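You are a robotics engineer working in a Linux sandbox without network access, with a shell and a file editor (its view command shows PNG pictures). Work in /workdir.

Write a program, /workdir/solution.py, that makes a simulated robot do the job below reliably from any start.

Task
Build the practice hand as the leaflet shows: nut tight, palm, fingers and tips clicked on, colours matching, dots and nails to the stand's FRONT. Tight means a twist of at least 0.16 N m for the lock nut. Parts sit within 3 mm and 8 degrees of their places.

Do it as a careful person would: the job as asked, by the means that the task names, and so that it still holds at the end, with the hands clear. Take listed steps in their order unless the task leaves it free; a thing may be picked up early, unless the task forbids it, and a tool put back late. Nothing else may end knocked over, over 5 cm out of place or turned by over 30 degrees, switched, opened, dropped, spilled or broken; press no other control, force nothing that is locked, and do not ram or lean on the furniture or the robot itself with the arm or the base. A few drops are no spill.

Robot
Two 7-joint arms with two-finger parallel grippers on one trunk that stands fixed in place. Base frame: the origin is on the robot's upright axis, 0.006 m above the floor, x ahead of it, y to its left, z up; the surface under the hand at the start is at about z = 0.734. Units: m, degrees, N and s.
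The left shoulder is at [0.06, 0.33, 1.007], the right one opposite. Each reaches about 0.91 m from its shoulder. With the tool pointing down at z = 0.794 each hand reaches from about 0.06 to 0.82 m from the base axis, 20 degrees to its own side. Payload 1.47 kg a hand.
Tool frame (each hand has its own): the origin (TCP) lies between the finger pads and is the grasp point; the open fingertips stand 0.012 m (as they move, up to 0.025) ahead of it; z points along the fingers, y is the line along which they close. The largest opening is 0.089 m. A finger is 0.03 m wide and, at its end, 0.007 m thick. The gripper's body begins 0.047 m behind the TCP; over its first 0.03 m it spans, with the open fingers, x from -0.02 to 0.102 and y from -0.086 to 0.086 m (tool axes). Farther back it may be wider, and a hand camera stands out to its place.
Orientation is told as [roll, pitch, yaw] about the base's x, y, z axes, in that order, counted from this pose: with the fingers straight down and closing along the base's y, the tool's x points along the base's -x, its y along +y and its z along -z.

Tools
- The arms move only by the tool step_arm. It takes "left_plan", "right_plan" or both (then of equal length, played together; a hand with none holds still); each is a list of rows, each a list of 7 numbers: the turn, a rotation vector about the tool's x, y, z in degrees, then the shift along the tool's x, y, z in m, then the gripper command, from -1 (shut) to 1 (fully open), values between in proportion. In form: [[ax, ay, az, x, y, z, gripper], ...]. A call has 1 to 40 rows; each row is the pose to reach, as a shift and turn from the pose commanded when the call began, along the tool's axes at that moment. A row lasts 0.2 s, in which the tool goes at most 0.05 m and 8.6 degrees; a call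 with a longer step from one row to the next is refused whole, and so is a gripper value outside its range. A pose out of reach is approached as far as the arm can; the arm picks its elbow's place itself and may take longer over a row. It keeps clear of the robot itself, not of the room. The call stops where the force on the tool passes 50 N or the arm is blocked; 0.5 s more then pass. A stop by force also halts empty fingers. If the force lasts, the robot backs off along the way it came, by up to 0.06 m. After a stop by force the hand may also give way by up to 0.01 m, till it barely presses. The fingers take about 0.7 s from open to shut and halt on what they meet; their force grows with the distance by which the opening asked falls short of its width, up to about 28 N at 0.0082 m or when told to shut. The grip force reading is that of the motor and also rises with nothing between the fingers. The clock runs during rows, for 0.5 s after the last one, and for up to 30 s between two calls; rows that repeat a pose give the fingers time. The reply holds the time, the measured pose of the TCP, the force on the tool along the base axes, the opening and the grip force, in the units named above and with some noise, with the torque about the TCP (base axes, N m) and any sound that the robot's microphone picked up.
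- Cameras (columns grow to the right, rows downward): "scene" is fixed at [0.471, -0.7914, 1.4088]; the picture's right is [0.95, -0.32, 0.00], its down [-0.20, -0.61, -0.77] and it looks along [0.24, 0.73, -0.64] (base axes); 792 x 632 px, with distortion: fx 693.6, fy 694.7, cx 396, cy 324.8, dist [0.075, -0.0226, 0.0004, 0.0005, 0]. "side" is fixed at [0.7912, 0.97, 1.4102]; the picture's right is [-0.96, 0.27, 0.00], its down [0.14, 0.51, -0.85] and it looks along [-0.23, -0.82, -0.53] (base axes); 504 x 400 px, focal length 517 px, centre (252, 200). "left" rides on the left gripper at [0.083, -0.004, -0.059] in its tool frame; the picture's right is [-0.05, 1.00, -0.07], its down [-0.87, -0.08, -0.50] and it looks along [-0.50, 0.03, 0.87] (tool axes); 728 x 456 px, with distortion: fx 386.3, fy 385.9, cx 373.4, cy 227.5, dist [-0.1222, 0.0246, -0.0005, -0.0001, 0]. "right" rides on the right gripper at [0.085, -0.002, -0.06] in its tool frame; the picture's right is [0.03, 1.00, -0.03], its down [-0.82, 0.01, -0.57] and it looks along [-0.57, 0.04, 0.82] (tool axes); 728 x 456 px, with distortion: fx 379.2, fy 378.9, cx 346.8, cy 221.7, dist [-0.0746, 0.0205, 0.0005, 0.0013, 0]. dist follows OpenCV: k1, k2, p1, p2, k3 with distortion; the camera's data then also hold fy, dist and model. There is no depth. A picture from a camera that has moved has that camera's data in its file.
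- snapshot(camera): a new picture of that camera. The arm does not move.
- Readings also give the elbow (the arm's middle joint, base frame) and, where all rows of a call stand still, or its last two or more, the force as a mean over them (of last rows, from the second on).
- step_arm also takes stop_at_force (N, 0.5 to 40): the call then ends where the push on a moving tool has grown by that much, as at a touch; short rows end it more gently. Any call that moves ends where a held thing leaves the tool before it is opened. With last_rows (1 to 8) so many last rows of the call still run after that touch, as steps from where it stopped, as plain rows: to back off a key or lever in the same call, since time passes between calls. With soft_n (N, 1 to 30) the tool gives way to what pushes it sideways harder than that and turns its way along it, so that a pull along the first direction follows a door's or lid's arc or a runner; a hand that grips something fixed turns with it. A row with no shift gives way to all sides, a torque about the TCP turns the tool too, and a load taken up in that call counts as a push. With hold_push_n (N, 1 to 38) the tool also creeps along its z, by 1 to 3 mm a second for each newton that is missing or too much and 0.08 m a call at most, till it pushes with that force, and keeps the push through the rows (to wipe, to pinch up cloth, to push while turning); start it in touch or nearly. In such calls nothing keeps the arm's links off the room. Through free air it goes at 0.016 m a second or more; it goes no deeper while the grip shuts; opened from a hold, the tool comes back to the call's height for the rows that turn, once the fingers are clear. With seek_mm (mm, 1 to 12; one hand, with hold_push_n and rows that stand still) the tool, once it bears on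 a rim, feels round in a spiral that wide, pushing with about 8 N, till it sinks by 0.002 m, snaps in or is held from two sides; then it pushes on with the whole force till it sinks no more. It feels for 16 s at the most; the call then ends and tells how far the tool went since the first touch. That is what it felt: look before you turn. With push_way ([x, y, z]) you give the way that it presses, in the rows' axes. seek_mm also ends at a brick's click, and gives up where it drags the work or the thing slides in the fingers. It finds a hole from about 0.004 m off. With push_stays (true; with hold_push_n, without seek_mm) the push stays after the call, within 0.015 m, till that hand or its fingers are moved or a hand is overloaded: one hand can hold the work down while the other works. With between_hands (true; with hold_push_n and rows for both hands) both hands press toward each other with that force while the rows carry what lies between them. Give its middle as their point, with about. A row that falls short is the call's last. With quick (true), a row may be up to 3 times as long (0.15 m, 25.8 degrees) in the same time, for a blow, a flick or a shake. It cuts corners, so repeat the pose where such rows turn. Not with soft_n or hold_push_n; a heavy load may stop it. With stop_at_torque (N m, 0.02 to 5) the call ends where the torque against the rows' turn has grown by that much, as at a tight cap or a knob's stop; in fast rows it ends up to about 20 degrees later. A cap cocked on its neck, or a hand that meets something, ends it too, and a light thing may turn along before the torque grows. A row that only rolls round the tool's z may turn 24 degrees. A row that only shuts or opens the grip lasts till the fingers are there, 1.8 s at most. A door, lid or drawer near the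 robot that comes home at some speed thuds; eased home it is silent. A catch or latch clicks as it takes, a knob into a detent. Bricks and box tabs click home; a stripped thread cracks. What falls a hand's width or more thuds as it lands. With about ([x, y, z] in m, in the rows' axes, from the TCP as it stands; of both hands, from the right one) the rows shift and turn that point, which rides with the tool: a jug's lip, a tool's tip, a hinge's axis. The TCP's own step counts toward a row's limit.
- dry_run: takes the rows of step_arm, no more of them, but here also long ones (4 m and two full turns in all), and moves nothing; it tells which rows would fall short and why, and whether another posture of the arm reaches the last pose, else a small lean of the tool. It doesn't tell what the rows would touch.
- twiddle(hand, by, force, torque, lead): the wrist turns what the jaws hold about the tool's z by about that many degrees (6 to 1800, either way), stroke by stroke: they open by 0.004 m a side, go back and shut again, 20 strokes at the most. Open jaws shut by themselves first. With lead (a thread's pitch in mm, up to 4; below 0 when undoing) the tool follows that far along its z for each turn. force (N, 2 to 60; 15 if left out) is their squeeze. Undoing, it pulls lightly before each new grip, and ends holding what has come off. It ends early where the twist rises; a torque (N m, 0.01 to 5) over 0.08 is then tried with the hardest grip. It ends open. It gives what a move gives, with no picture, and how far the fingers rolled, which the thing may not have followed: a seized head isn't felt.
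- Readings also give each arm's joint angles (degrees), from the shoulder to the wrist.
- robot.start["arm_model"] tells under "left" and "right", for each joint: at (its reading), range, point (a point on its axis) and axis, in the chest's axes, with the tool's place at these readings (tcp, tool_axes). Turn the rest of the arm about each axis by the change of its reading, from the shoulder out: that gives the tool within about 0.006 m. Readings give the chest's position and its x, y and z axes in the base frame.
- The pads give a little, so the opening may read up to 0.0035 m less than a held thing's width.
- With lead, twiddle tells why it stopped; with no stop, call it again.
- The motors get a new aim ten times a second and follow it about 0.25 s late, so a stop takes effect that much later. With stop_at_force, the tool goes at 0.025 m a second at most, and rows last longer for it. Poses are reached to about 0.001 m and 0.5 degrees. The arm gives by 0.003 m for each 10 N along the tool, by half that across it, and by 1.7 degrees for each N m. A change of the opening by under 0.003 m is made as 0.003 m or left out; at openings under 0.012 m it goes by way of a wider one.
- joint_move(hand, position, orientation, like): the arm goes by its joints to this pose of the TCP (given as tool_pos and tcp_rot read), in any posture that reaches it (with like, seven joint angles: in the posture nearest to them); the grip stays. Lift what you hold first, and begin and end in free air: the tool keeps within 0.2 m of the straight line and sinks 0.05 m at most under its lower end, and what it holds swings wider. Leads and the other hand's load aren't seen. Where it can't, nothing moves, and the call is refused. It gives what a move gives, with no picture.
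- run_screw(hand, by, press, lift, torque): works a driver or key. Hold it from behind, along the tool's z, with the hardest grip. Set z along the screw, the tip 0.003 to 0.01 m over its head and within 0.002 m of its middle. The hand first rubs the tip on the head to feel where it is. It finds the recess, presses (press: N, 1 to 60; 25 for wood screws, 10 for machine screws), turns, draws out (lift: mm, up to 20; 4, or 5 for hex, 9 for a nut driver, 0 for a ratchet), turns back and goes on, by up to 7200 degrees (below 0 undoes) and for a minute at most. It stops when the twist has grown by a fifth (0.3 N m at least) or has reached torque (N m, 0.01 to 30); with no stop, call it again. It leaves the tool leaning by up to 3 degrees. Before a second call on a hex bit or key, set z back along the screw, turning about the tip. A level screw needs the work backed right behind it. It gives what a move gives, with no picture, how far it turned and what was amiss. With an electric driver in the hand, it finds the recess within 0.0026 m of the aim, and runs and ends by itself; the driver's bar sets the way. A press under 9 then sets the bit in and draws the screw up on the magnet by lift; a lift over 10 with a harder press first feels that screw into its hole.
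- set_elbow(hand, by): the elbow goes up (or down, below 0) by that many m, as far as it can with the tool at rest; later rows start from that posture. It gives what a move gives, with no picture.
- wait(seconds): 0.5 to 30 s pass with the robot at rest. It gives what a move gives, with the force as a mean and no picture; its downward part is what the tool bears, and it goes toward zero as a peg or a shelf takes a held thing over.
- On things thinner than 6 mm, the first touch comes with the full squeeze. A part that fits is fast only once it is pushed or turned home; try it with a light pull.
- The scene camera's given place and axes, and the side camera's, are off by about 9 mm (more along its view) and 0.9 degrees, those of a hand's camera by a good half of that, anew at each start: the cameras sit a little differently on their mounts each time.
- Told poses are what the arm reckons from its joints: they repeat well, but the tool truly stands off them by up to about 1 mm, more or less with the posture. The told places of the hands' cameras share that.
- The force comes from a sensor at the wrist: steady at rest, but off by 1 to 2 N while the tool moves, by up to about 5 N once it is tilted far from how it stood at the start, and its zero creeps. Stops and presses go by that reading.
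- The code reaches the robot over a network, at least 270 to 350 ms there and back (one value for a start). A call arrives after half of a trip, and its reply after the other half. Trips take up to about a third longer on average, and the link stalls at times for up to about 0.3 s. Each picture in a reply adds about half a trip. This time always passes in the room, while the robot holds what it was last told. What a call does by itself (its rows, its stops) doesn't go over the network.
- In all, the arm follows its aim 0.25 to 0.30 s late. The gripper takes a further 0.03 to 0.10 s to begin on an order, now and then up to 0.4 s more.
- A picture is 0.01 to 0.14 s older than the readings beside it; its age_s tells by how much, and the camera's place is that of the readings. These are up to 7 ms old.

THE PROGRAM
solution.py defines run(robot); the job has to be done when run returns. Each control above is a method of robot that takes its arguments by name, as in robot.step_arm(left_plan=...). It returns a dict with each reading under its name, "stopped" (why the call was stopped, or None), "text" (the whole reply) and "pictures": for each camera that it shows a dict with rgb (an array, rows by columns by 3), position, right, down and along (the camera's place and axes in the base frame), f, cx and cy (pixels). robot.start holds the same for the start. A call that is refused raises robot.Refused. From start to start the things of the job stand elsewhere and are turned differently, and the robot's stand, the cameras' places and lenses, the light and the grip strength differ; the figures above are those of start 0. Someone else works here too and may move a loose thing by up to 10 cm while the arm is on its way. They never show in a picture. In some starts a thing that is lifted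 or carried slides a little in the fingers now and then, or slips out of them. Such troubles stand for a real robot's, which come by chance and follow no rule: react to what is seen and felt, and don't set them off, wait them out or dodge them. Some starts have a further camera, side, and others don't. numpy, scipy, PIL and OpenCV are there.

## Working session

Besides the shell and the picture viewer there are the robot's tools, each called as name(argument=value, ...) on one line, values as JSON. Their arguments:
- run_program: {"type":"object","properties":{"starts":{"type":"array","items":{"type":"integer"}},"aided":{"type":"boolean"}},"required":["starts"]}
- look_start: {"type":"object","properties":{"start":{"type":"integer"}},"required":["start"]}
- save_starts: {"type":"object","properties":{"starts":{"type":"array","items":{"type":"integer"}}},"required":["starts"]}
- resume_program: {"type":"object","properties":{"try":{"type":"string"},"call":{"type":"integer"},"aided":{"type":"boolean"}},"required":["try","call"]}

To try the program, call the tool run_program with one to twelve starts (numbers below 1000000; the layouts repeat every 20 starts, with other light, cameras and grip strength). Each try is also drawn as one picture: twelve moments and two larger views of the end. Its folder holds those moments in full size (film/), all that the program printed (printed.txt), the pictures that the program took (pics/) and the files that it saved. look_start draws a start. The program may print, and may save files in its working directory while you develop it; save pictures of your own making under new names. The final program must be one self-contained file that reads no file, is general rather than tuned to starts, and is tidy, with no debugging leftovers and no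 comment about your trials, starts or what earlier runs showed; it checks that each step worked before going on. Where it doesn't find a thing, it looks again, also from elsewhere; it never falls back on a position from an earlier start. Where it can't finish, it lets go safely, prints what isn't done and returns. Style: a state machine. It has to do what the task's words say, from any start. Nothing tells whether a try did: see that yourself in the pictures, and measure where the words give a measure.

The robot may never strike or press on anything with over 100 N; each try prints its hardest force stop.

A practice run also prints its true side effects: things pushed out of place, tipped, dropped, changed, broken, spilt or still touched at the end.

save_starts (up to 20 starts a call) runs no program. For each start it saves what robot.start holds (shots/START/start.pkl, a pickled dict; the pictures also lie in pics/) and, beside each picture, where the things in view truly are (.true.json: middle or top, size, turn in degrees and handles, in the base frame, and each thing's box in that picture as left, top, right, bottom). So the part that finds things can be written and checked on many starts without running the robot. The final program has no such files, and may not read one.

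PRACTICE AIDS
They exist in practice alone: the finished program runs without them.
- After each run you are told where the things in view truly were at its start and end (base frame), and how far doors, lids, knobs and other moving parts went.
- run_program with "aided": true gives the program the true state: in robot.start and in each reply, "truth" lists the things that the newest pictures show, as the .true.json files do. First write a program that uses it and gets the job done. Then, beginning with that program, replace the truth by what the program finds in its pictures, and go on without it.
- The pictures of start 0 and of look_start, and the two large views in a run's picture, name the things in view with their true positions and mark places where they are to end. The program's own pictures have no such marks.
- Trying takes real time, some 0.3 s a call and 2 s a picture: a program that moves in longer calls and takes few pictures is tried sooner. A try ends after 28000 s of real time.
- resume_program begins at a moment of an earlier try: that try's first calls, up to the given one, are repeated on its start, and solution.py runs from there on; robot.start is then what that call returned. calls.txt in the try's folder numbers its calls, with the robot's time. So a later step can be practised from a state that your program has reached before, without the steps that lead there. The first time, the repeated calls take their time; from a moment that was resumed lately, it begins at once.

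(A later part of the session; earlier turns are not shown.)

```bash
cd /workdir && cat src/d_arm.py src/h_bench.py src/i_mover.py
```

```text
# ---------------------------------------------------------------- the robot

FULL_OPEN = 88.8
# How an outstretched arm gives for each N: in mm outward, sideways and up, and in degrees of sag.
GIVE, SAG = np.array([[0.4, 0, 0.2], [0, 0.75, 0], [0.2, 0, 0.88]]), 0.08
TOOL_DOWN = np.diag([-1.0, 1.0, -1.0])


def fingertip(opening):
    """How far the fingertips stand ahead of the TCP; they swing on 55 mm links."""
    return np.sqrt(55 ** 2 - (opening / 2 - 9) ** 2) - 30


@lru_cache(maxsize=None)
def gripper_boxes(narrow, wide):
    """Boxes (low and high corner, tool axes) that hold the gripper between two openings; pads first."""
    far, near, y0, y1 = fingertip(max(narrow, min(wide, 18))), fingertip(wide), narrow / 2, wide / 2
    jaw = [((-16, y0, near - 39), (16, y1 + 6.6, far)),
           ((-9, y0 + 6, near - 41), (9, y1 + 13, far - 10)),
           ((-16, y0 + 4, -47), (16, y1 + 18, far - 39)),
           ((-8, y0 + 4, near - 70), (8, y1 + 31, far - 47)),
           ((-8, 20, -85), (8, 51 + 0.78 * y1, far - 58 - 0.35 * y0))]
    mirrored = [((a[0], -b[1], a[2]), (b[0], -a[1], b[2])) for a, b in jaw]
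    body = [((-24, -51, -82), (38, 51, -46)), ((-38, -53, -175), (38, 53, -82)),
            ((-55, -19, -120), (-30, 19, -80)), ((30, -7, -125), (66, 7, -93)),
            ((66, -20, -105), (112, 20, -54))]
    return np.array([b for pair in zip(jaw, mirrored) for b in pair] + body, float)


@lru_cache(maxsize=None)
def gripper_shape(opening, with_camera=True):
    boxes = gripper_boxes(opening, opening)
    return Shape([Solid(None, box(*b.T)) for b in (boxes if with_camera else boxes[:-2])])


def open_pads_shape():
    """The outline of the open jaws, exact enough to tell where a hand camera sits."""
    end, y, t = fingertip(FULL_OPEN), FULL_OPEN / 2, np.radians([0, 30, 60, 90])
    x, z = np.r_[12.15 + 3.85 * np.cos(t), 16], np.r_[end - 3.85 * (1 - np.sin(t)), end - 36]
    solids = []
    for side in (1, -1):
        layers = [np.c_[flip * x * (1 - bevel / 16), np.full(5, side * (y + depth)), z - bevel]
                  for depth, bevel in ((0.1, 1.15), (2.4, 0), (6.85, 0)) for flip in (1, -1)]
        solids += [Solid("black", *layers),
                   Solid("black", box((-9.3, 9.3), (side * (y + 6), side * (y + 12.9)), (end - 41, end - 10.3))),
                   Solid(None, box((-18, 18), (side * (y - 1), side * (y + 25)), (end - 70, end - 33)))]
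    return Shape(solids)


class Trouble(Exception):
    """A step did not go as planned."""


class Refusal(Trouble):
    """The robot refused a call, and nothing moved."""


class Kinematics:
    """Forward and inverse kinematics of one arm."""

    UPPER, FORE, HAND = np.array([[52.5, 0, 293], [-77.5, 0, 342.5], [-76, 0, 246.9]])
    FLANGE = np.diag([-1.0, -1.0, 1.0])
    STRETCH = 645.0

    def __init__(self, model, chest):
        self.shoulder = (np.array(chest) + model["point"][0]) * 1e3
        self.low, self.high = np.array(model["range"]).T
        self.sense = np.where(np.arange(7) % 2, 1, np.sign(model["axis"][0][2]))
        self.zeros = np.zeros(7)

    def forward(self, joints):
        """The tool's pose, and the places of the elbow, the forearm's bend, the wrist and the hand's back."""
        q = np.moveaxis((joints + self.zeros) * self.sense, -1, 0)
        upper = rot(2, q[0]) @ rot(1, q[1]) @ rot(2, q[2])
        fore = upper @ rot(1, q[3])
        hand = fore @ rot(2, q[4]) @ rot(1, q[5])
        elbow = self.shoulder + upper @ self.UPPER
        wrist = elbow + fore @ self.FORE
        links = [elbow, elbow + fore @ [-77.5, 0, 110], wrist, wrist + hand @ [-76, 0, 0], wrist + hand @ [-76, 0, 60]]
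        return pose(hand @ rot(2, q[6]) @ self.FLANGE, wrist + hand @ self.HAND), np.stack(links, -2)

    def told(self, joints):
        """The tool's pose as the robot reckons it, not knowing its joints' zero errors."""
        return self.forward(joints - self.zeros)[0]

    def correction(self, joints):
        return inv(self.told(joints)) @ self.forward(joints)[0]

    def stretch(self, T):
        """The least distance from the shoulder at which the wrist can be for a pose."""
        x, y, z = (self.shoulder - T[:3, 3]) @ T[:3, :3]
        return np.hypot(np.hypot(x, y) + self.HAND[0], z + self.HAND[2])

    def postures(self, T):
        """Joint angles that reach a pose, one set for each of many angles of the last joint."""
        if self.stretch(T) > self.STRETCH:
            return np.zeros((0, 7))
        q7 = np.repeat(np.arange(-171.0, 172, 2), 2)
        hand = T[:3, :3] @ self.FLANGE @ rot(2, -q7)
        wrist = T[:3, 3] - hand @ self.HAND - self.shoulder
        span, way = norm(wrist), unit(wrist)
        a, b = norm(self.UPPER), norm(self.FORE)
        with np.errstate(invalid="ignore"):
            q4 = np.degrees(np.arccos((span ** 2 - a * a - b * b) / (2 * a * b))) + angle_between(self.UPPER, self.FORE)
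            local = self.UPPER + rot(1, q4) @ self.FORE
            lean = heading((local[:, 2], local[:, 0]))
            wx, wz = (way * hand[:, :, 0]).sum(1), (way * hand[:, :, 2]).sum(1)
            swing = np.degrees(np.arccos(np.cos(np.radians(q4 - lean)) / np.hypot(wx, wz)))
            q6 = wrap(heading((wz, -wx)) + swing * np.resize([1, -1], len(q7)))
        good = np.isfinite(q6) & (span < self.STRETCH)
        q4, q6, q7, hand, way, lean = (v[good] for v in (q4, q6, q7, hand, way, lean))
        hinge = unit(np.cross(way, (hand @ rot(1, -q6))[:, :, 2]))
        upper = np.stack([np.cross(hinge, way), hinge, way], 2) @ rot(1, -lean)
        fore = upper @ rot(1, q4)
        q5 = heading(((hinge * hand[:, :, 1]).sum(1), -(fore[:, :, 0] * hand[:, :, 1]).sum(1)))
        q1, q3 = heading(upper[:, :2, 2].T), heading((-upper[:, 2, 0], upper[:, 2, 1]))
        q2 = np.degrees(np.arccos(np.clip(upper[:, 2, 2], -1, 1)))
        both = np.r_[np.c_[q1, q2, q3, q4, q5, q6, q7], np.c_[wrap(q1 + 180), -q2, wrap(q3 + 180), q4, q5, q6, q7]]
        both = both * self.sense - self.zeros
        return both[self.allowed(both)]

    def allowed(self, joints):
        return ((joints > self.low + 8) & (joints < self.high - 8)).all(-1)

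    def strain(self, joints):
        """How awkward postures are: near a joint's end, stretched, folded, with the wrist bent back or the elbow low."""
        used = (2 * joints - self.low - self.high) / (self.high - self.low)
        elbow = self.forward(joints)[1][..., 0, 2] - self.shoulder[2]
        excess = np.maximum(joints[..., [3, 3, 5]] * [-1, 1, -1] + [55, -130, -35], 0)
        return (used ** 6).sum(-1) + norm(excess / 20) ** 2 + (300 - elbow) / 300

    def nudged(self, joints, offset):
        """The nearest posture that has the TCP shifted by offset, however the tool then points."""
        goal = self.forward(joints)[0][:3, 3] + offset
        for _ in range(6):
            here, *moved = self.forward(joints + np.r_[np.zeros((1, 7)), np.eye(7)])[0][:, :3, 3]
            slope = moved - here
            joints = joints + slope @ np.linalg.solve(slope.T @ slope + np.eye(3), goal - here)
        return np.clip(joints, self.low + 9, self.high - 9)


class Rig:
    """The robot's controls, its latest readings and what it was last told."""

    def __init__(self, robot):
        self.robot, self.reading, self.swaying, self.clicks = robot, robot.start, False, 0
        self.arms = {h: Kinematics(robot.start["arm_model"][h], robot.start["chest position"]) for h in HANDS}
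        self.asked = {h: self.opening(h) for h in HANDS}
        self.commanded = {h: self.told(h) for h in HANDS}

    def call(self, control, **arguments):
        try:
            reply = getattr(self.robot, control)(**arguments)
        except self.robot.Refused as refusal:
            raise Refusal(f"{control} was refused: {refusal}") from None
        if "left_tool_pos" in reply:
            self.reading, self.swaying = reply, control == "joint_move"
        self.clicks += any(sound in str(reply.get("heard")) for sound in ("snap", "click"))
        return reply

    def settle(self):
        if self.swaying:
            self.call("wait", seconds=0.5)

    def told(self, hand):
        R = Rotation.from_euler("xyz", self.reading[f"{hand}_tcp_rot"], degrees=True).as_matrix()
        return pose(R @ TOOL_DOWN, np.array(self.reading[f"{hand}_tool_pos"]) * 1e3)

    def tool(self, hand):
        return self.told(hand) @ self.arms[hand].correction(self.joints(hand))

    def joints(self, hand):
        return np.array(self.reading[f"{hand}_joint angles"])

    def opening(self, hand):
        return self.reading[f"{hand}_gripper_width"] * 1e3

    def force(self, hand):
        return np.array(self.reading[f"{hand}_ft_force"])

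    def torque(self, hand, point):
        """The torque on the tool about a point, in N m."""
        lever = (self.tool(hand)[:3, 3] - point) / 1e3
        return np.array(self.reading[f"{hand}_torque"]) + np.cross(lever, self.force(hand))

    def play(self, hand, steps, **options):
        """Runs rows, given as steps from the pose last commanded."""
        grip = float(np.clip(2 * self.asked[hand] / FULL_OPEN - 1, -1, 1))
        rows = [[*turn_of(step).tolist(), *(step[:3, 3] / 1e3).tolist(), grip] for step in steps]
        reply = self.call("step_arm", **{f"{hand}_plan": rows}, **options)
        strayed = reply["stopped"] or options.keys() & {"hold_push_n", "soft_n"}
        self.commanded[hand] = self.told(hand) if strayed else self.commanded[hand] @ steps[-1]
        return reply

    def glide(self, hand, *goals, pace=20.0, **options):
        """Moves the tool along straight lines through the goals, by pace mm a row."""
        back = inv(self.commanded[hand] @ self.arms[hand].correction(self.joints(hand)))
        steps = []
        for A, B in itertools.pairwise([WORLD] + [back @ goal for goal in goals]):
            distance, angle = apart(A, B)
            count = int(max(distance / pace, angle / 8)) + 1
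            steps += [blend(A, B, (i + 1) / count) for i in range(count)]
        while True:
            reply = self.play(hand, steps[:40], **options)
            if reply["stopped"] or len(steps) <= 40:
                return reply
            steps = [inv(steps[39]) @ step for step in steps[40:]]

    def lean(self, hand, force, axes):
        """Adds a force to what the tool exerts, by aiming as much farther as the arm gives, and keeps it to some axes."""
        tool = self.tool(hand)
        outward = frame(Z, tool[:3, 3] - self.arms[hand].shoulder)
        aim = pose(turn(-SAG * force[2] * outward[:, 1]) @ axes, tool[:3, 3] + outward @ GIVE @ outward.T @ force)
        return self.play(hand, [blend(WORLD, inv(tool) @ aim, share) for share in (0.33, 0.67, 1, 1, 1)])

    def jaws(self, hand, opening):
        self.asked[hand] = opening
        return self.play(hand, [WORLD])

    def swing(self, hand, joints):
        T = self.arms[hand].told(joints)
        angles = Rotation.from_matrix(T[:3, :3] @ TOOL_DOWN).as_euler("xyz", degrees=True)
        reply = self.call("joint_move", hand=hand, position=(T[:3, 3] / 1e3).tolist(),
                          orientation=angles.tolist(), like=joints.tolist())
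        self.commanded[hand] = self.told(hand) if reply["stopped"] else T
        return reply


# ---------------------------------------------------------------- the work place

def zone(*corners):
    return Solid(None, *corners)


TABLE_EDGE = BOARD_Y[0] - 61
UNSEEN = Shape([zone(box((250, 1500), (-1500, 1500), (0, 895))), zone(box((885, 1500), (-1500, 1500), (0, 1100)))])
OFF_LIMITS = Shape(dict(
    board=zone(box(BOARD_X, BOARD_Y, (-50, 0))),
    table=zone(box((-1000, 1000), (TABLE_EDGE, 900), (-700, -BOARD_THICK))),
    tub=zone(box((-900, -428), (-190, 260), (-50, 78)), box((-900, -470), (-150, 200), (145,))),
    towel=zone(box((490, 900), (-190, 200), (-50, 0)), box((540, 900), (-190, 200), (65,))),
    leaflet=zone(box((-480, 300), (177, 600), (-50, -8)), box((-480, 300), (290, 600), (320,)))).values())
TRUNK = Shape([zone(box((-200, 110), (-240, 240), (0, 1030))), zone(box((-200, 205), (-490, 490), (0, 750)))])


class Bench:
    """What is known of the work place: the board, the stand, the parts and the room that the arms keep out of."""

    def __init__(self, parts):
        self.parts, self.board, self.stand, self.surveyed = parts, None, None, False

    def loose(self):
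        """The shapes and poses of the parts that lie about."""
        return [(p.shape, p.pose) for p in self.parts if p.pose is not None and p.stage is Stage.LOOSE]

    def things(self, but=()):
        """The shapes and poses of all that stands on the table."""
        fixed = [] if self.board is None else [(STAND, self.stand), (PINS, self.board)]
        return fixed + [(p.shape, p.pose) for p in self.parts if p.pose is not None and p not in but]

    def built(self):
        """The stand with the parts that are known to sit on it, as one shape."""
        return joined([(STAND, WORLD)] + [(p.shape, inv(self.stand) @ p.pose) for p in self.parts if p.stage is Stage.CHECKED])

    def move_stand(self, T):
        for part in self.parts:
            if part.stage >= Stage.MOUNTED:
                part.pose = T @ inv(self.stand) @ part.pose
        self.stand = T

    def seat(self, part):
        return (part.parent.pose if part.parent else self.stand) @ part.seat

    def summit(self):
        """The height of the highest point of what is built so far."""
        return max([self.stand[2, 3] + ROD_TOP] + [p.pose[2, 3] + p.shape.height for p in self.parts if p.stage >= Stage.MOUNTED])

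    def ground(self, points):
        """The height of the stand's foot, the board or the table under points."""
        x, y, _ = np.moveaxis(apply(inv(self.board), points), -1, 0)
        outside = np.max([BOARD_X[0] - x, x - BOARD_X[1], BOARD_Y[0] - y, y - BOARD_Y[1]], 0)
        on_foot = norm(points[..., :2] - self.stand[:2, 3]) < FOOT_RADIUS - 2
        return self.board[2, 3] - BOARD_THICK * (outside > 0) + FOOT_TOP * on_foot

    def room(self, points):
        """The least distance of points from each of the zones that are off limits."""
        zones = [(TRUNK, WORLD), (UNSEEN, WORLD) if self.board is None else (OFF_LIMITS, self.board)]
        return np.array([solid.distance(local).min() for shape, T in zones
                         for local in [apply(inv(T), points)] for solid in shape.solids])


# ---------------------------------------------------------------- moving about

LINK_RADIUS = 55.0
EYE, SIGHT = np.array([84.0, 0, -60]), unit([-0.42, 0, 0.91])


@dataclass
class Hold:
    """A part in the jaws, with its pose in the tool's axes: as last seen, and as it was gripped or last slid."""
    part: "Part"
    pose: np.ndarray
    width: float

    def __post_init__(self):
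        self.gripped = self.pose


def box_gaps(boxes, points):
    """The distance from each box to the nearest of the points."""
    d = np.maximum(boxes[:, None, 0] - points, points - boxes[:, None, 1])
    return (norm(np.maximum(d, 0)) + np.minimum(d.max(-1), 0)).min(1, initial=1e3)


def box_corners(boxes):
    return boxes[:, list(itertools.product((0, 1), repeat=3)), np.arange(3)]


class Mover:
    """Takes the arms from posture to posture, clear of the work and of each other."""

    def __init__(self, rig, bench):
        self.rig, self.bench = rig, bench
        self.holds, self.trails = dict.fromkeys(HANDS), {hand: [] for hand in HANDS}
        self.homes = {hand: self.home_posture(hand) for hand in HANDS}

    def home_posture(self, hand):
        arm = self.rig.arms[hand]
        postures = arm.postures(pose(frame([0.6, 0, -1], X), arm.shoulder * [1, 1.2, 1] + [400, 0, 90]))
        return postures[np.argmin(arm.strain(postures) + abs(postures[:, [2, 6]]).sum(1) / 200)]

    def check_hold(self, hand):
        hold = self.holds[hand]
        if hold and self.rig.opening(hand) < 0.6 * hold.width:
            self.holds[hand], hold.part.last_seen = None, self.rig.tool(hand)[:3, 3]
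            self.rig.jaws(hand, hold.width)
            raise Trouble(f"the {hold.part.name} slipped out of the jaws")

    def held_pose(self, hand):
        return self.rig.tool(hand) @ self.holds[hand].pose

    def tool_for(self, hand, T, any_yaw):
        """The tool's pose that gives the held part the pose T; with any_yaw it is turned no more than need be."""
        if any_yaw:
            now = self.held_pose(hand)[:3, :3]
            T = pose(turn_onto(now @ T[2, :3], Z) @ now, T[:3, 3])
        return T @ inv(self.holds[hand].pose)

    def links(self, hand, joints):
        """The tool's pose, and the centres of balls that hold the arm."""
        arm = self.rig.arms[hand]
        T, (elbow, bend, wrist, back, neck) = arm.forward(joints)
        return T, np.vstack([np.linspace(arm.shoulder, elbow, 5), (elbow + bend) / 2, np.linspace(bend, wrist, 6), back, neck])

    def boxes(self, hand, opening=None):
        hold = self.holds[hand]
        opening = round(self.rig.opening(hand) if opening is None else opening)
        if hold is None:
            return gripper_boxes(opening, opening)
        corners = apply(hold.pose, hold.part.shape.corners)
        return np.r_[gripper_boxes(opening, opening), [[corners.min(0), corners.max(0)]]]

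    def gauge(self, hand, opening=None, beside=None):
        """A function that tells an arm's clearances in a posture, beside the other arm as it stands or is given."""
        boxes, other = self.boxes(hand, opening), OTHER[hand]
        corners = box_corners(boxes).reshape(-1, 3)
        low, high = corners.min(0) - 40, corners.max(0) + 40
        there, balls = self.links(other, self.rig.joints(other) if beside is None else beside)
        things = self.bench.things() + [(gripper_shape(round(self.rig.opening(other))), there)]
        if self.holds[other]:
            things.append((self.holds[other].part.shape, there @ self.holds[other].pose))
        cloud = np.vstack([apply(T, shape.sketch) for shape, T in things])

        def clearance(joints):
            T, own = self.links(hand, joints)
            local = apply(inv(T), cloud)
            return np.r_[box_gaps(boxes, local[((local > low) & (local < high)).all(1)]).min(),
                         box_gaps(boxes, apply(inv(T), balls)).min() - LINK_RADIUS - 10,
                         cdist(own, cloud).min() - LINK_RADIUS, cdist(own, balls).min() - 2 * LINK_RADIUS - 15,
                         self.bench.room(apply(T, corners)), self.bench.room(own[3:]) - LINK_RADIUS,
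                         3 * (box_gaps(boxes, apply(inv(T), own[:10])).min() - LINK_RADIUS)]
        return clearance

    def passable(self, hand, start, end, clearance, ends):
        """Whether the arm can swing straight from one posture to another; near the ends it may pass closer."""
        arm = self.rig.arms[hand]
        way = np.linspace(start, end, int(abs(end - start).max() / 2) + 8)
        places = arm.forward(way)[0][:, :3, 3]
        if (norm(places - np.linspace(places[0], places[-1], len(way))).max() > 160
                or places[:, 2].min() < min(places[0, 2], places[-1, 2]) - 35):
            return False
        needed = np.minimum(np.min([gaps + 0.25 * norm(places - place)[:, None] for place, gaps in ends], 0), 28)
        return all((clearance(way[i]) > needed[i]).all() for i in np.argsort(np.arange(len(way)) * 0.618 % 1)[::-1])

    def waypoints(self, hand, start, goal, extra):
        """Postures by which an arm may go: where it has been, above and behind the straight way, and some at random."""
        arm = self.rig.arms[hand]
        first, last = arm.forward(np.array([start, goal]))[0]
        nodes = [self.homes[hand], *self.trails[hand][-5:-1], arm.nudged(start, -70 * first[:3, 2]), arm.nudged(goal, -70 * last[:3, 2])]
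        steps = itertools.product((0, 0.3, 0.5, 0.7, 1), (50 * Z, 120 * Z, 230 * Z, 100 * (Z - X), 330 * Z - 80 * X), [0])
        strays = zip(DICE.random(extra), DICE.normal(130 * Z - 50 * X, 80, (extra, 3)), DICE.normal(0, 20, (extra, 7)))
        for share, step, bend in (*steps, *strays):
            between = start + share * (goal - start) + bend
            nodes.append(arm.nudged(between, blend(first, last, share)[:3, 3] + step - arm.forward(between)[0][:3, 3]))
        return nodes

    def route(self, hand, goal, extra=0):
        """The postures by which the arm gets to the goal, or None. A part is best carried low over the board."""
        arm, start, clearance = self.rig.arms[hand], self.rig.joints(hand), self.gauge(hand)
        ends = [(arm.forward(q)[0][:3, 3], np.minimum(clearance(q), 8) - 2) for q in (start, goal)]
        if self.passable(hand, start, goal, clearance, ends):
            return [goal]
        nodes = [start, goal] + [q for q in self.waypoints(hand, start, goal, extra) if clearance(q).min() > 10]
        _, depth, height = apply(WORLD if self.bench.board is None else inv(self.bench.board), arm.forward(np.array(nodes))[0][:, :3, 3]).T
        peril = bool(self.holds[hand]) * (height / 5 + np.maximum(BOARD_Y[0] + 30 - depth, 0))
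        cost = cdist(nodes, nodes, "chebyshev") + 20 + 30 * arm.strain(np.array(nodes)) + peril
        while True:
            before = dijkstra(cost, indices=0, return_predecessors=True)[1]
            if before[1] < 0:
                return None
            path = [1]
            while path[0]:
                path.insert(0, before[path[0]])
            for i, j in itertools.pairwise(path):
                if not self.passable(hand, nodes[i], nodes[j], clearance, ends):
                    cost[i, j] = cost[j, i] = 0
                    break
            else:
                return [nodes[i] for i in path[1:]]

    def is_at(self, hand, posture):
        return abs(posture - self.rig.joints(hand)).max() < 12 and max(apart(self.rig.tool(hand), self.links(hand, posture)[0])) < 3

    def travel(self, hand, goal, route=None):
        if self.is_at(hand, goal):
            return
        other = OTHER[hand]
        route = route or self.route(hand, goal) or self.route(hand, goal, 40)
        if route is None and not self.holds[other] and (way_home := self.route(other, self.homes[other], 40)):
            self.travel(other, self.homes[other], way_home)
            route = self.route(hand, goal, 80)
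        if route is None:
            raise Trouble(f"no free way for the {hand} arm")
        for posture in route:
            self.sweep_to(hand, posture)
            self.trails[hand].append(self.rig.joints(hand))

    def sweep_to(self, hand, goal):
        """Swings straight to a posture, in stretches so short that the robot takes no way of its own."""
        start = self.rig.joints(hand)
        tools = self.rig.arms[hand].forward(np.linspace(start, goal, 9))[0]
        turned = sum(apart(A, B)[1] for A, B in itertools.pairwise(tools))
        for posture in np.linspace(start, goal, int(max(abs(goal - start).max() / 40, turned / 50)) + 2)[1:]:
            stopped = self.rig.swing(hand, posture)["stopped"]
            self.check_hold(hand)
            if stopped:
                raise Trouble(f"the {hand} arm was stopped: {stopped}")

    def park(self, hand):
        self.travel(hand, self.homes[hand])

    def posture(self, hand, *poses, near=None):
        """The easiest posture at the first pose from which the arm can go on through the others, and its cost."""
        arm, later, cost = self.rig.arms[hand], None, 0
        for T in reversed(poses):
            postures = arm.postures(T)
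            if not len(postures):
                return None, np.inf
            if later is not None:
                step = cdist(postures, later, "chebyshev")
                cost = (cost + np.where(step < 35, step / 30, np.inf)).min(1)
            later, cost = postures, cost + arm.strain(postures) / len(poses)
        cost += abs(later - (self.rig.joints(hand) if near is None else near)).max(1) / 150
        return (later[cost.argmin()] if np.isfinite(cost.min()) else None), cost.min()

    def viewpoint(self, hand, target, way, distance, rolls=range(0, 360, 30)):
        """The easiest free posture in which a hand's camera looks at a target along a way, and its cost."""
        options, clearance = [], self.gauge(hand)
        upright = frame(way, Z + 0.3 * unit(target - self.rig.arms[hand].shoulder))
        for roll in rolls:
            R = upright @ rot(2, roll) @ frame(SIGHT, X).T
            options.append(self.posture(hand, pose(R, target - distance * unit(way) - R @ EYE)))
        for posture, cost in sorted(options, key=itemgetter(1)):
            if posture is not None and clearance(posture).min() > 14:
                return posture, cost
        return None, np.inf


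def downward(azimuth, slope):
    """The direction that runs along an azimuth and so many degrees below the level."""
    return rot(2, azimuth) @ rot(1, slope) @ X
```

```bash
cd /workdir && cat src/l_grasp.py src/m_planner.py
```

```text
# ---------------------------------------------------------------- grasps

SIDEWAYS, DEPTHS = np.arange(-32, 33.0), np.arange(-20, 37.0)
MARGIN, PAD_CORNER = 1.8, 3.85
PICK_SPARE, RELEASE_SPARE, LIFT = 12, 6, 40
FIRM, LIGHT = 0.55, 0.25


class Approach:
    """One way in which the jaws can come at a handle; how deep and how far sideways they go is still open."""

    def __init__(self, shape, handle, R):
        self.handle, self.body = handle, shape.layer(handle.bottom, handle.top)
        middle = handle.points.mean(0)
        span = (self.body - middle) @ R[:, 1]
        self.width = np.ptp(span)
        self.base = pose(R, middle + R @ [0, midway(span), -fingertip(min(self.width, FULL_OPEN))])
        self.askew = 0.6 * abs(shape.keyed * R[0, 1] * R[1, 1]) + 0.7 * abs(R[2, 1]) * norm(R[:2, 1])

    @cached_property
    def cover(self):
        """How well the pads cover the handle, for each of the SIDEWAYS and DEPTHS."""
        x, _, z = ((self.handle.points - self.handle.points.mean(0)) @ self.base[:3, :3]).T
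        covered = within(SIDEWAYS[:, None] - x, -13, 13, 2) @ within(DEPTHS - z[:, None], self.handle.bite, 34, 2)
        return np.float16(np.minimum(covered / self.handle.enough, 1) - 0.002 * np.hypot(SIDEWAYS[:, None], DEPTHS - 12))


@lru_cache(maxsize=1)
def square_approaches(shape):
    """The approaches in which the jaws close across a shape's axis."""
    return [Approach(shape, handle, rot(2, roll) @ rot(1, tilt) @ TOOL_DOWN)
            for handle in shape.handles for roll in handle.rolls for tilt in handle.tilts]


def level_approaches(shape, up):
    """The approaches in which the jaws close level on a resting shape, even if they then turn it."""
    ways = (Approach(shape, handle, frame(up, X + 0.1 * Y) @ rot(2, roll) @ rot(1, tilt) @ TOOL_DOWN)
            for handle in shape.handles for roll in range(0, 360, 10) for tilt in range(-60, 61, 10))
    return [approach for approach in ways if approach.width < FULL_OPEN - 8]


@dataclass
class Grasp:
    """The tool's pose in a part's axes, the points and width between the jaws, and how far back they are clear."""
    pose: np.ndarray
    body: np.ndarray
    width: float
    back: float
    merit: float


class Site:
    """A part in one pose, with what stands around it. The part comes or goes from rise above."""

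    def __init__(self, bench, part, T, spare, rise=LIFT, things=None):
        self.bench, self.pose, self.spare, self.rise, self.shape = bench, T, spare, rise, part.shape
        floor = grid(*[np.arange(-54, 55, 3)] * 2).reshape(-1, 3) + apply(T, part.shape.middle)
        floor[:, 2] = bench.ground(floor)
        self.level = floor[:, 2].min()
        things = bench.things([part]) if things is None else things
        around = apply(inv(T), np.vstack([apply(P, s.cloud) for s, P in things] + [floor[floor[:, 2] > self.level]]))
        self.around, self.approaches, self.known = around[norm(around) < 230], square_approaches(part.shape), {}

    def ground_depths(self, approach, boxes):
        T = self.pose @ approach.base
        pads, rest = np.split(apply(T, box_corners(boxes)).reshape(-1, 3), [16])
        rest = rest[apply(inv(self.bench.board), rest + 8 * T[:3, 2])[:, 1] > TABLE_EDGE]
        rounding = PAD_CORNER * (abs(T[2, 0]) + abs(T[2, 2]) - np.hypot(T[2, 0], T[2, 2]))
        gap = min(pads[:, 2].min() + rounding - self.level, (rest[:, 2] - self.bench.ground(rest)).min(initial=1e3) - 2)
        return (gap - MARGIN + SIDEWAYS * T[2, 0]) / max(-T[2, 2], 0.01)

    def depths(self, approach):
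        """How deep the jaws can come in freely, for each of the SIDEWAYS."""
        if approach not in self.known:
            boxes = gripper_boxes(round(approach.width), round(approach.width + self.spare))
            limit = self.ground_depths(approach, boxes)
            if limit.max() > DEPTHS[0]:
                own, around = (apply(inv(approach.base), points)
                               for points in (np.vstack([self.shape.cloud, *approach.handle.fence]), self.around))
                own[:, 1] = np.maximum(abs(own[:, 1]) - MARGIN - 0.3, 0)
                x, y, z = np.r_[own, around].T.copy()
                for low, high in boxes + [[-MARGIN], [MARGIN]]:
                    near = (y > low[1]) & (y < high[1]) & (x > low[0] - 32) & (x < high[0] + 32) & (z < high[2] + 40)
                    off = x[near, None] - SIDEWAYS
                    first = np.where((off > low[0]) & (off < high[0]), z[near, None], 1e3).min(0, initial=1e3)
                    limit = np.minimum(limit, first - high[2])
            self.known[approach] = limit
        return self.known[approach]

    def poses(self, grasp):
        """The tool's poses before the part, at it, and with the part raised."""
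        T = self.pose @ grasp.pose
        return [T @ shift(-grasp.back * Z), T, shift(self.rise * Z) @ T]


def best_grasp(approach, sites, least):
    """The best grasp of an approach that is free at all the sites and covers enough, or None."""
    limit, shape = np.inf, sites[0].shape
    for site in sites:
        limit = np.minimum(limit, site.depths(approach))
        free = (DEPTHS <= limit[:, None]) & (approach.cover > least)
        if not free.any() or approach.handle.weak and not is_upright(site.pose):
            return None
    slack = np.clip(ndimage.minimum_filter1d(limit, 5)[:, None] - DEPTHS, -2, 3)
    merit = np.where(free, approach.cover + 0.02 * slack, -1)
    i, j = np.unravel_index(merit.argmax(), merit.shape)
    G = approach.base @ shift([SIDEWAYS[i], 0, DEPTHS[j]])
    inside = fingertip(approach.width) - apply(inv(G), shape.corners)[:, 2].min()
    slant = abs((sites[0].pose @ G)[2, 1])
    return Grasp(G, approach.body, approach.width, inside + 18, merit[i, j] - approach.askew - 0.4 * slant)


# ---------------------------------------------------------------- planning how a part gets to its seat

@dataclass
class Move:
    """One hand takes a part, starting from a posture, and brings it to a goal."""
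    hand: str
    grasp: Grasp
    posture: np.ndarray
    goal: Site
    cost: float


@dataclass
class Plan:
    """The next move, which ends on the seat, on the board, or where the other hand takes the part over."""
    move: Move
    seats: bool = False
    takeover: Move = None
    meeting: np.ndarray = None


def cheapest(moves):
    return min(moves, key=lambda move: move.cost, default=None)


def free_spots(bench, part, ys, most):
    """Places on the board, well apart, where a part is clear of other things and near both arms."""
    spots = apply(bench.board, grid(range(-330, 331, 10), ys).reshape(-1, 3))
    taken = np.vstack([apply(T, shape.sketch) for shape, T in bench.things([part])])
    room = cdist(spots[:, :2], taken[:, :2]).min(1)
    merit = np.minimum(room, 60) - 0.06 * norm(spots[:, :2] - [400, 60]) + 4 * part.setbacks * DICE.random(len(spots))
    merit[room < 14 + 0.8 * part.shape.radius] = -np.inf
    for _ in range(most):
        if np.isfinite(merit.max()):
            yield spots[merit.argmax()]
            merit[norm(spots - spots[merit.argmax()]) < 70] = -np.inf


def ups(shape, rests):
    """The directions in a shape that may point up as it lies in some of its rests."""
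    rolls = (0, 180) if shape is PALM else range(0, 360, 5)
    return [(rot(0, tilt) @ rot(2, roll))[2] for tilt, _ in rests for roll in rolls]


def lying_sites(bench, part, up):
    """For a few free spots, the part resting there at several turns, with a direction of it up."""
    shape, R = part.shape, frame(up, X + 0.1 * Y).T
    laid = pose(R, -R @ shape.middle * [1, 1, 0] - (shape.corners @ up).min() * Z)
    for spot in free_spots(bench, part, range(round(shape.radius) - 100, 40, 10), 4):
        yield [Site(bench, part, pose(rot(2, yaw), spot) @ laid, PICK_SPARE) for yaw in range(0, 360, 40)]


def resting_site(mover, hand):
    """Where a hand can lay its part down, however that sits in the jaws."""
    hold = mover.holds[hand]
    shape, gripper = hold.part.shape, apply(inv(hold.pose), gripper_shape(round(hold.width)).corners)
    up = max(ups(shape, shape.rests), key=lambda up: min((gripper @ up).min() - (shape.corners @ up).min(), 1) + 0.5 * up[2])
    for sites in lying_sites(mover.bench, hold.part, up):
        costs = [mover.posture(hand, shift(s.rise * Z) @ s.pose @ inv(hold.pose), s.pose @ inv(hold.pose))[1] for s in sites]
        if np.isfinite(min(costs)):
            return sites[np.argmin(costs)]
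    raise Trouble(f"no place to lay the {hold.part.name} down")


class Planner:
    """Plans for one part where it now lies. After setbacks it also chooses what is not quite the best."""

    def __init__(self, mover, part):
        self.mover, self.bench, self.arms, self.part = mover, mover.bench, mover.rig.arms, part
        self.gauges, self.sifted = {}, set()
        self.here = Site(self.bench, part, part.pose, PICK_SPARE)
        seat = self.bench.seat(part)
        self.seats = [Site(self.bench, part, seat @ pose(rot(2, yaw)), RELEASE_SPARE, self.bench.summit() + 16 - seat[2, 3])
                      for yaw in ([0] if part.shape.keyed else range(0, 360, 40))]

    def reach(self, hand, poses, opening, near, beside=None):
        """The posture at the first of some poses and its cost, if the arm is free all along them."""
        posture, cost = self.mover.posture(hand, *poses, near=near)
        if posture is None:
            return None, np.inf
        beside = self.mover.homes[OTHER[hand]] if beside is None else beside
        key = hand, round(opening), tuple(beside)
        if key not in self.gauges:
            self.gauges[key] = self.mover.gauge(hand, opening, beside)
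        balls = self.mover.links(hand, posture)[1][8:] + poses[1][:3, 3] - poses[0][:3, 3]
        corners = apply(poses[1], box_corners(gripper_boxes(round(opening), round(opening))[2:]))
        if min(*self.bench.room(corners), *self.bench.room(balls) - LINK_RADIUS, *self.gauges[key](posture)) < 2:
            return None, np.inf
        crouch = max(self.bench.board[2, 3] + 150 - balls[:, 2].min(), 0) / 30
        return posture, cost + crouch + max(max(self.arms[hand].stretch(T) for T in poses) - 590, 0) / 20

    def stretches(self, approach, sites, hands=HANDS):
        """The hands that may reach an approach at all the sites, each with how far it has to stretch."""
        tools = [site.pose @ approach.base for site in sites]
        if any(T[2, 2] > 0.05 or apply(T, EYE)[2] < self.bench.board[2, 3] + 25 for T in tools):
            return []
        return [(hand, stretch) for hand in hands if (stretch := max(map(self.arms[hand].stretch, tools))) < 655]

    def grasps(self, sites, least, hands=HANDS, reached=slice(None), most=1000):
        """The hands and grasps that may suit the sites, the most promising first; most limits how many are tried."""
        first, options = sites[0], []
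        if first not in self.sifted:
            self.sifted.add(first)
            first.approaches = [a for a in first.approaches if self.stretches(a, [first]) and best_grasp(a, [first], LIGHT)]
        reachable = [(a, stretches) for a in first.approaches if (stretches := self.stretches(a, sites[reached], hands))]
        for approach, stretches in reachable[::len(reachable) // most + 1]:
            if grasp := best_grasp(approach, sites, least):
                grasp.merit += 0.025 * min(self.part.setbacks, 5) * DICE.normal()
                options += [(max(stretch - 560, 0) / 40 - 5 * grasp.merit, hand, grasp) for hand, stretch in stretches]
        return [option[1:] for option in sorted(options, key=itemgetter(0))]

    def moves(self, source, goal, grasps):
        """The moves from one site to another that the arms can make with some grasps."""
        for hand, grasp in grasps:
            posture, cost = self.reach(hand, source.poses(grasp), grasp.width + PICK_SPARE, self.mover.homes[hand])
            if posture is not None:
                cost += self.reach(hand, goal.poses(grasp)[::-1], grasp.width, posture)[1]
                if np.isfinite(cost):
                    yield Move(hand, grasp, posture, goal, cost - 5 * grasp.merit)

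    def best_move(self, source, goals, least, among=5):
        return cheapest(move for goal in goals
                        for move in itertools.islice(self.moves(source, goal, self.grasps([source, goal], least)), among))

    def by_standing(self):
        """A plan that stands the part on the board so that it can be seated from there.

        Near the table's edge even a level gripper has room to do that.
        """
        moves, seat = [], self.seats[0]
        for spot in (*free_spots(self.bench, self.part, range(-70, 41, 10), 3), *free_spots(self.bench, self.part, (-108, -100), 5)):
            for yaw in range(-180, 180, 20):
                site = Site(self.bench, self.part, pose(self.bench.board[:3, :3] @ rot(2, yaw), spot), PICK_SPARE)
                move = self.best_move(self.here, [site], LIGHT, 3)
                onward = move and next(self.moves(site, seat, self.grasps([seat, site], FIRM, most=40)), None)
                if onward or move and not is_upright(self.part.pose):
                    move.cost += (onward.cost if onward else 4) + (yaw / 180) ** 2
                    moves.append(move)
            if any(move.cost < 3 for move in moves):
                break
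        return moves and Plan(cheapest(moves))

    def by_moving_closer(self):
        """A plan that lays the part, as it lies, in a free place near the arms."""
        shape, up = self.part.shape, self.part.pose[2, :3]
        source = copy(self.here)
        if not is_upright(self.part.pose):
            source.approaches = self.here.approaches + level_approaches(shape, up)
        for sites in lying_sites(self.bench, self.part, max(ups(shape, shape.rests[:2]), key=up.dot)):
            move = norm(apply(sites[0].pose, shape.middle) - self.part.centre) > 40 and self.best_move(source, sites, LIGHT)
            if move:
                return Plan(move)
        return None

    def meeting(self, giver, given, taken):
        """The postures in which one hand offers the part and the other waits before it, and their cost."""
        taker, options = OTHER[giver], []
        for x, way, roll in itertools.product((-130, 130), BEARINGS[::3], range(0, 360, 45)):
            R = frame(way, X) @ rot(2, roll)
            T = pose(R, apply(self.bench.board, [x, -50, 150]) - R @ self.part.shape.middle)
            offer, take = T @ given.pose, T @ taken.pose
            stretches = np.array([self.arms[giver].stretch(offer), self.arms[taker].stretch(take)])
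            if max(offer[2, 2], take[2, 2]) < 0.1 and stretches.max() < 610:
                options.append((abs(stretches - 450).max(), offer, take))
        for _, offer, take in sorted(options, key=itemgetter(0)):
            first, cost = self.reach(giver, [offer, offer @ shift(-given.back * Z)], given.width, self.mover.homes[giver])
            if first is not None:
                second, more = self.reach(taker, [take @ shift(-taken.back * Z), take], taken.width + 2 * PICK_SPARE,
                                          self.mover.homes[taker], first)
                if second is not None:
                    yield first, second, cost + more

    def by_handing_over(self):
        """A plan in which one hand picks the part up and the other takes it from there to the seat."""
        plans = []
        for giver, given in self.grasps([self.here], FIRM)[:12]:
            posture, cost = self.reach(giver, self.here.poses(given), given.width + PICK_SPARE, self.mover.homes[giver])
            if posture is None:
                continue
            taker, gripper = OTHER[giver], gripper_shape(round(given.width + RELEASE_SPARE))
            held = shift(1e3 * Z) @ self.here.pose
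            aloft = Site(self.bench, self.part, held, 2 * PICK_SPARE,
                         things=[(gripper, held @ given.pose @ shift(step)) for step in (5 * X, -5 * X, -30 * Z)])
            onward = ((seat, taken, self.reach(taker, seat.poses(taken)[::-1], taken.width, self.mover.homes[taker])[1])
                      for seat in self.seats for _, taken in self.grasps([seat, aloft], FIRM, [taker], slice(1)))
            for seat, taken, more in itertools.islice((o for o in onward if np.isfinite(o[2])), 4):
                for first, second, effort in itertools.islice(self.meeting(giver, given, taken), 4):
                    total = cost + more + effort + abs(first - posture).max() / 150 - 5 * (given.merit + taken.merit)
                    plans.append(Plan(Move(giver, given, posture, aloft, total), False, Move(taker, taken, second, seat, 0), first))
        return min(plans, key=lambda plan: plan.move.cost, default=None)

    def plan(self):
        move = self.best_move(self.here, self.seats, FIRM, 4 + 12 // len(self.seats))
        plan = Plan(move, seats=True) if move else self.by_standing() or self.by_handing_over() or self.by_moving_closer()
        if plan is None:
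            raise Trouble(f"no way to grip the {self.part.name}")
        return plan
```

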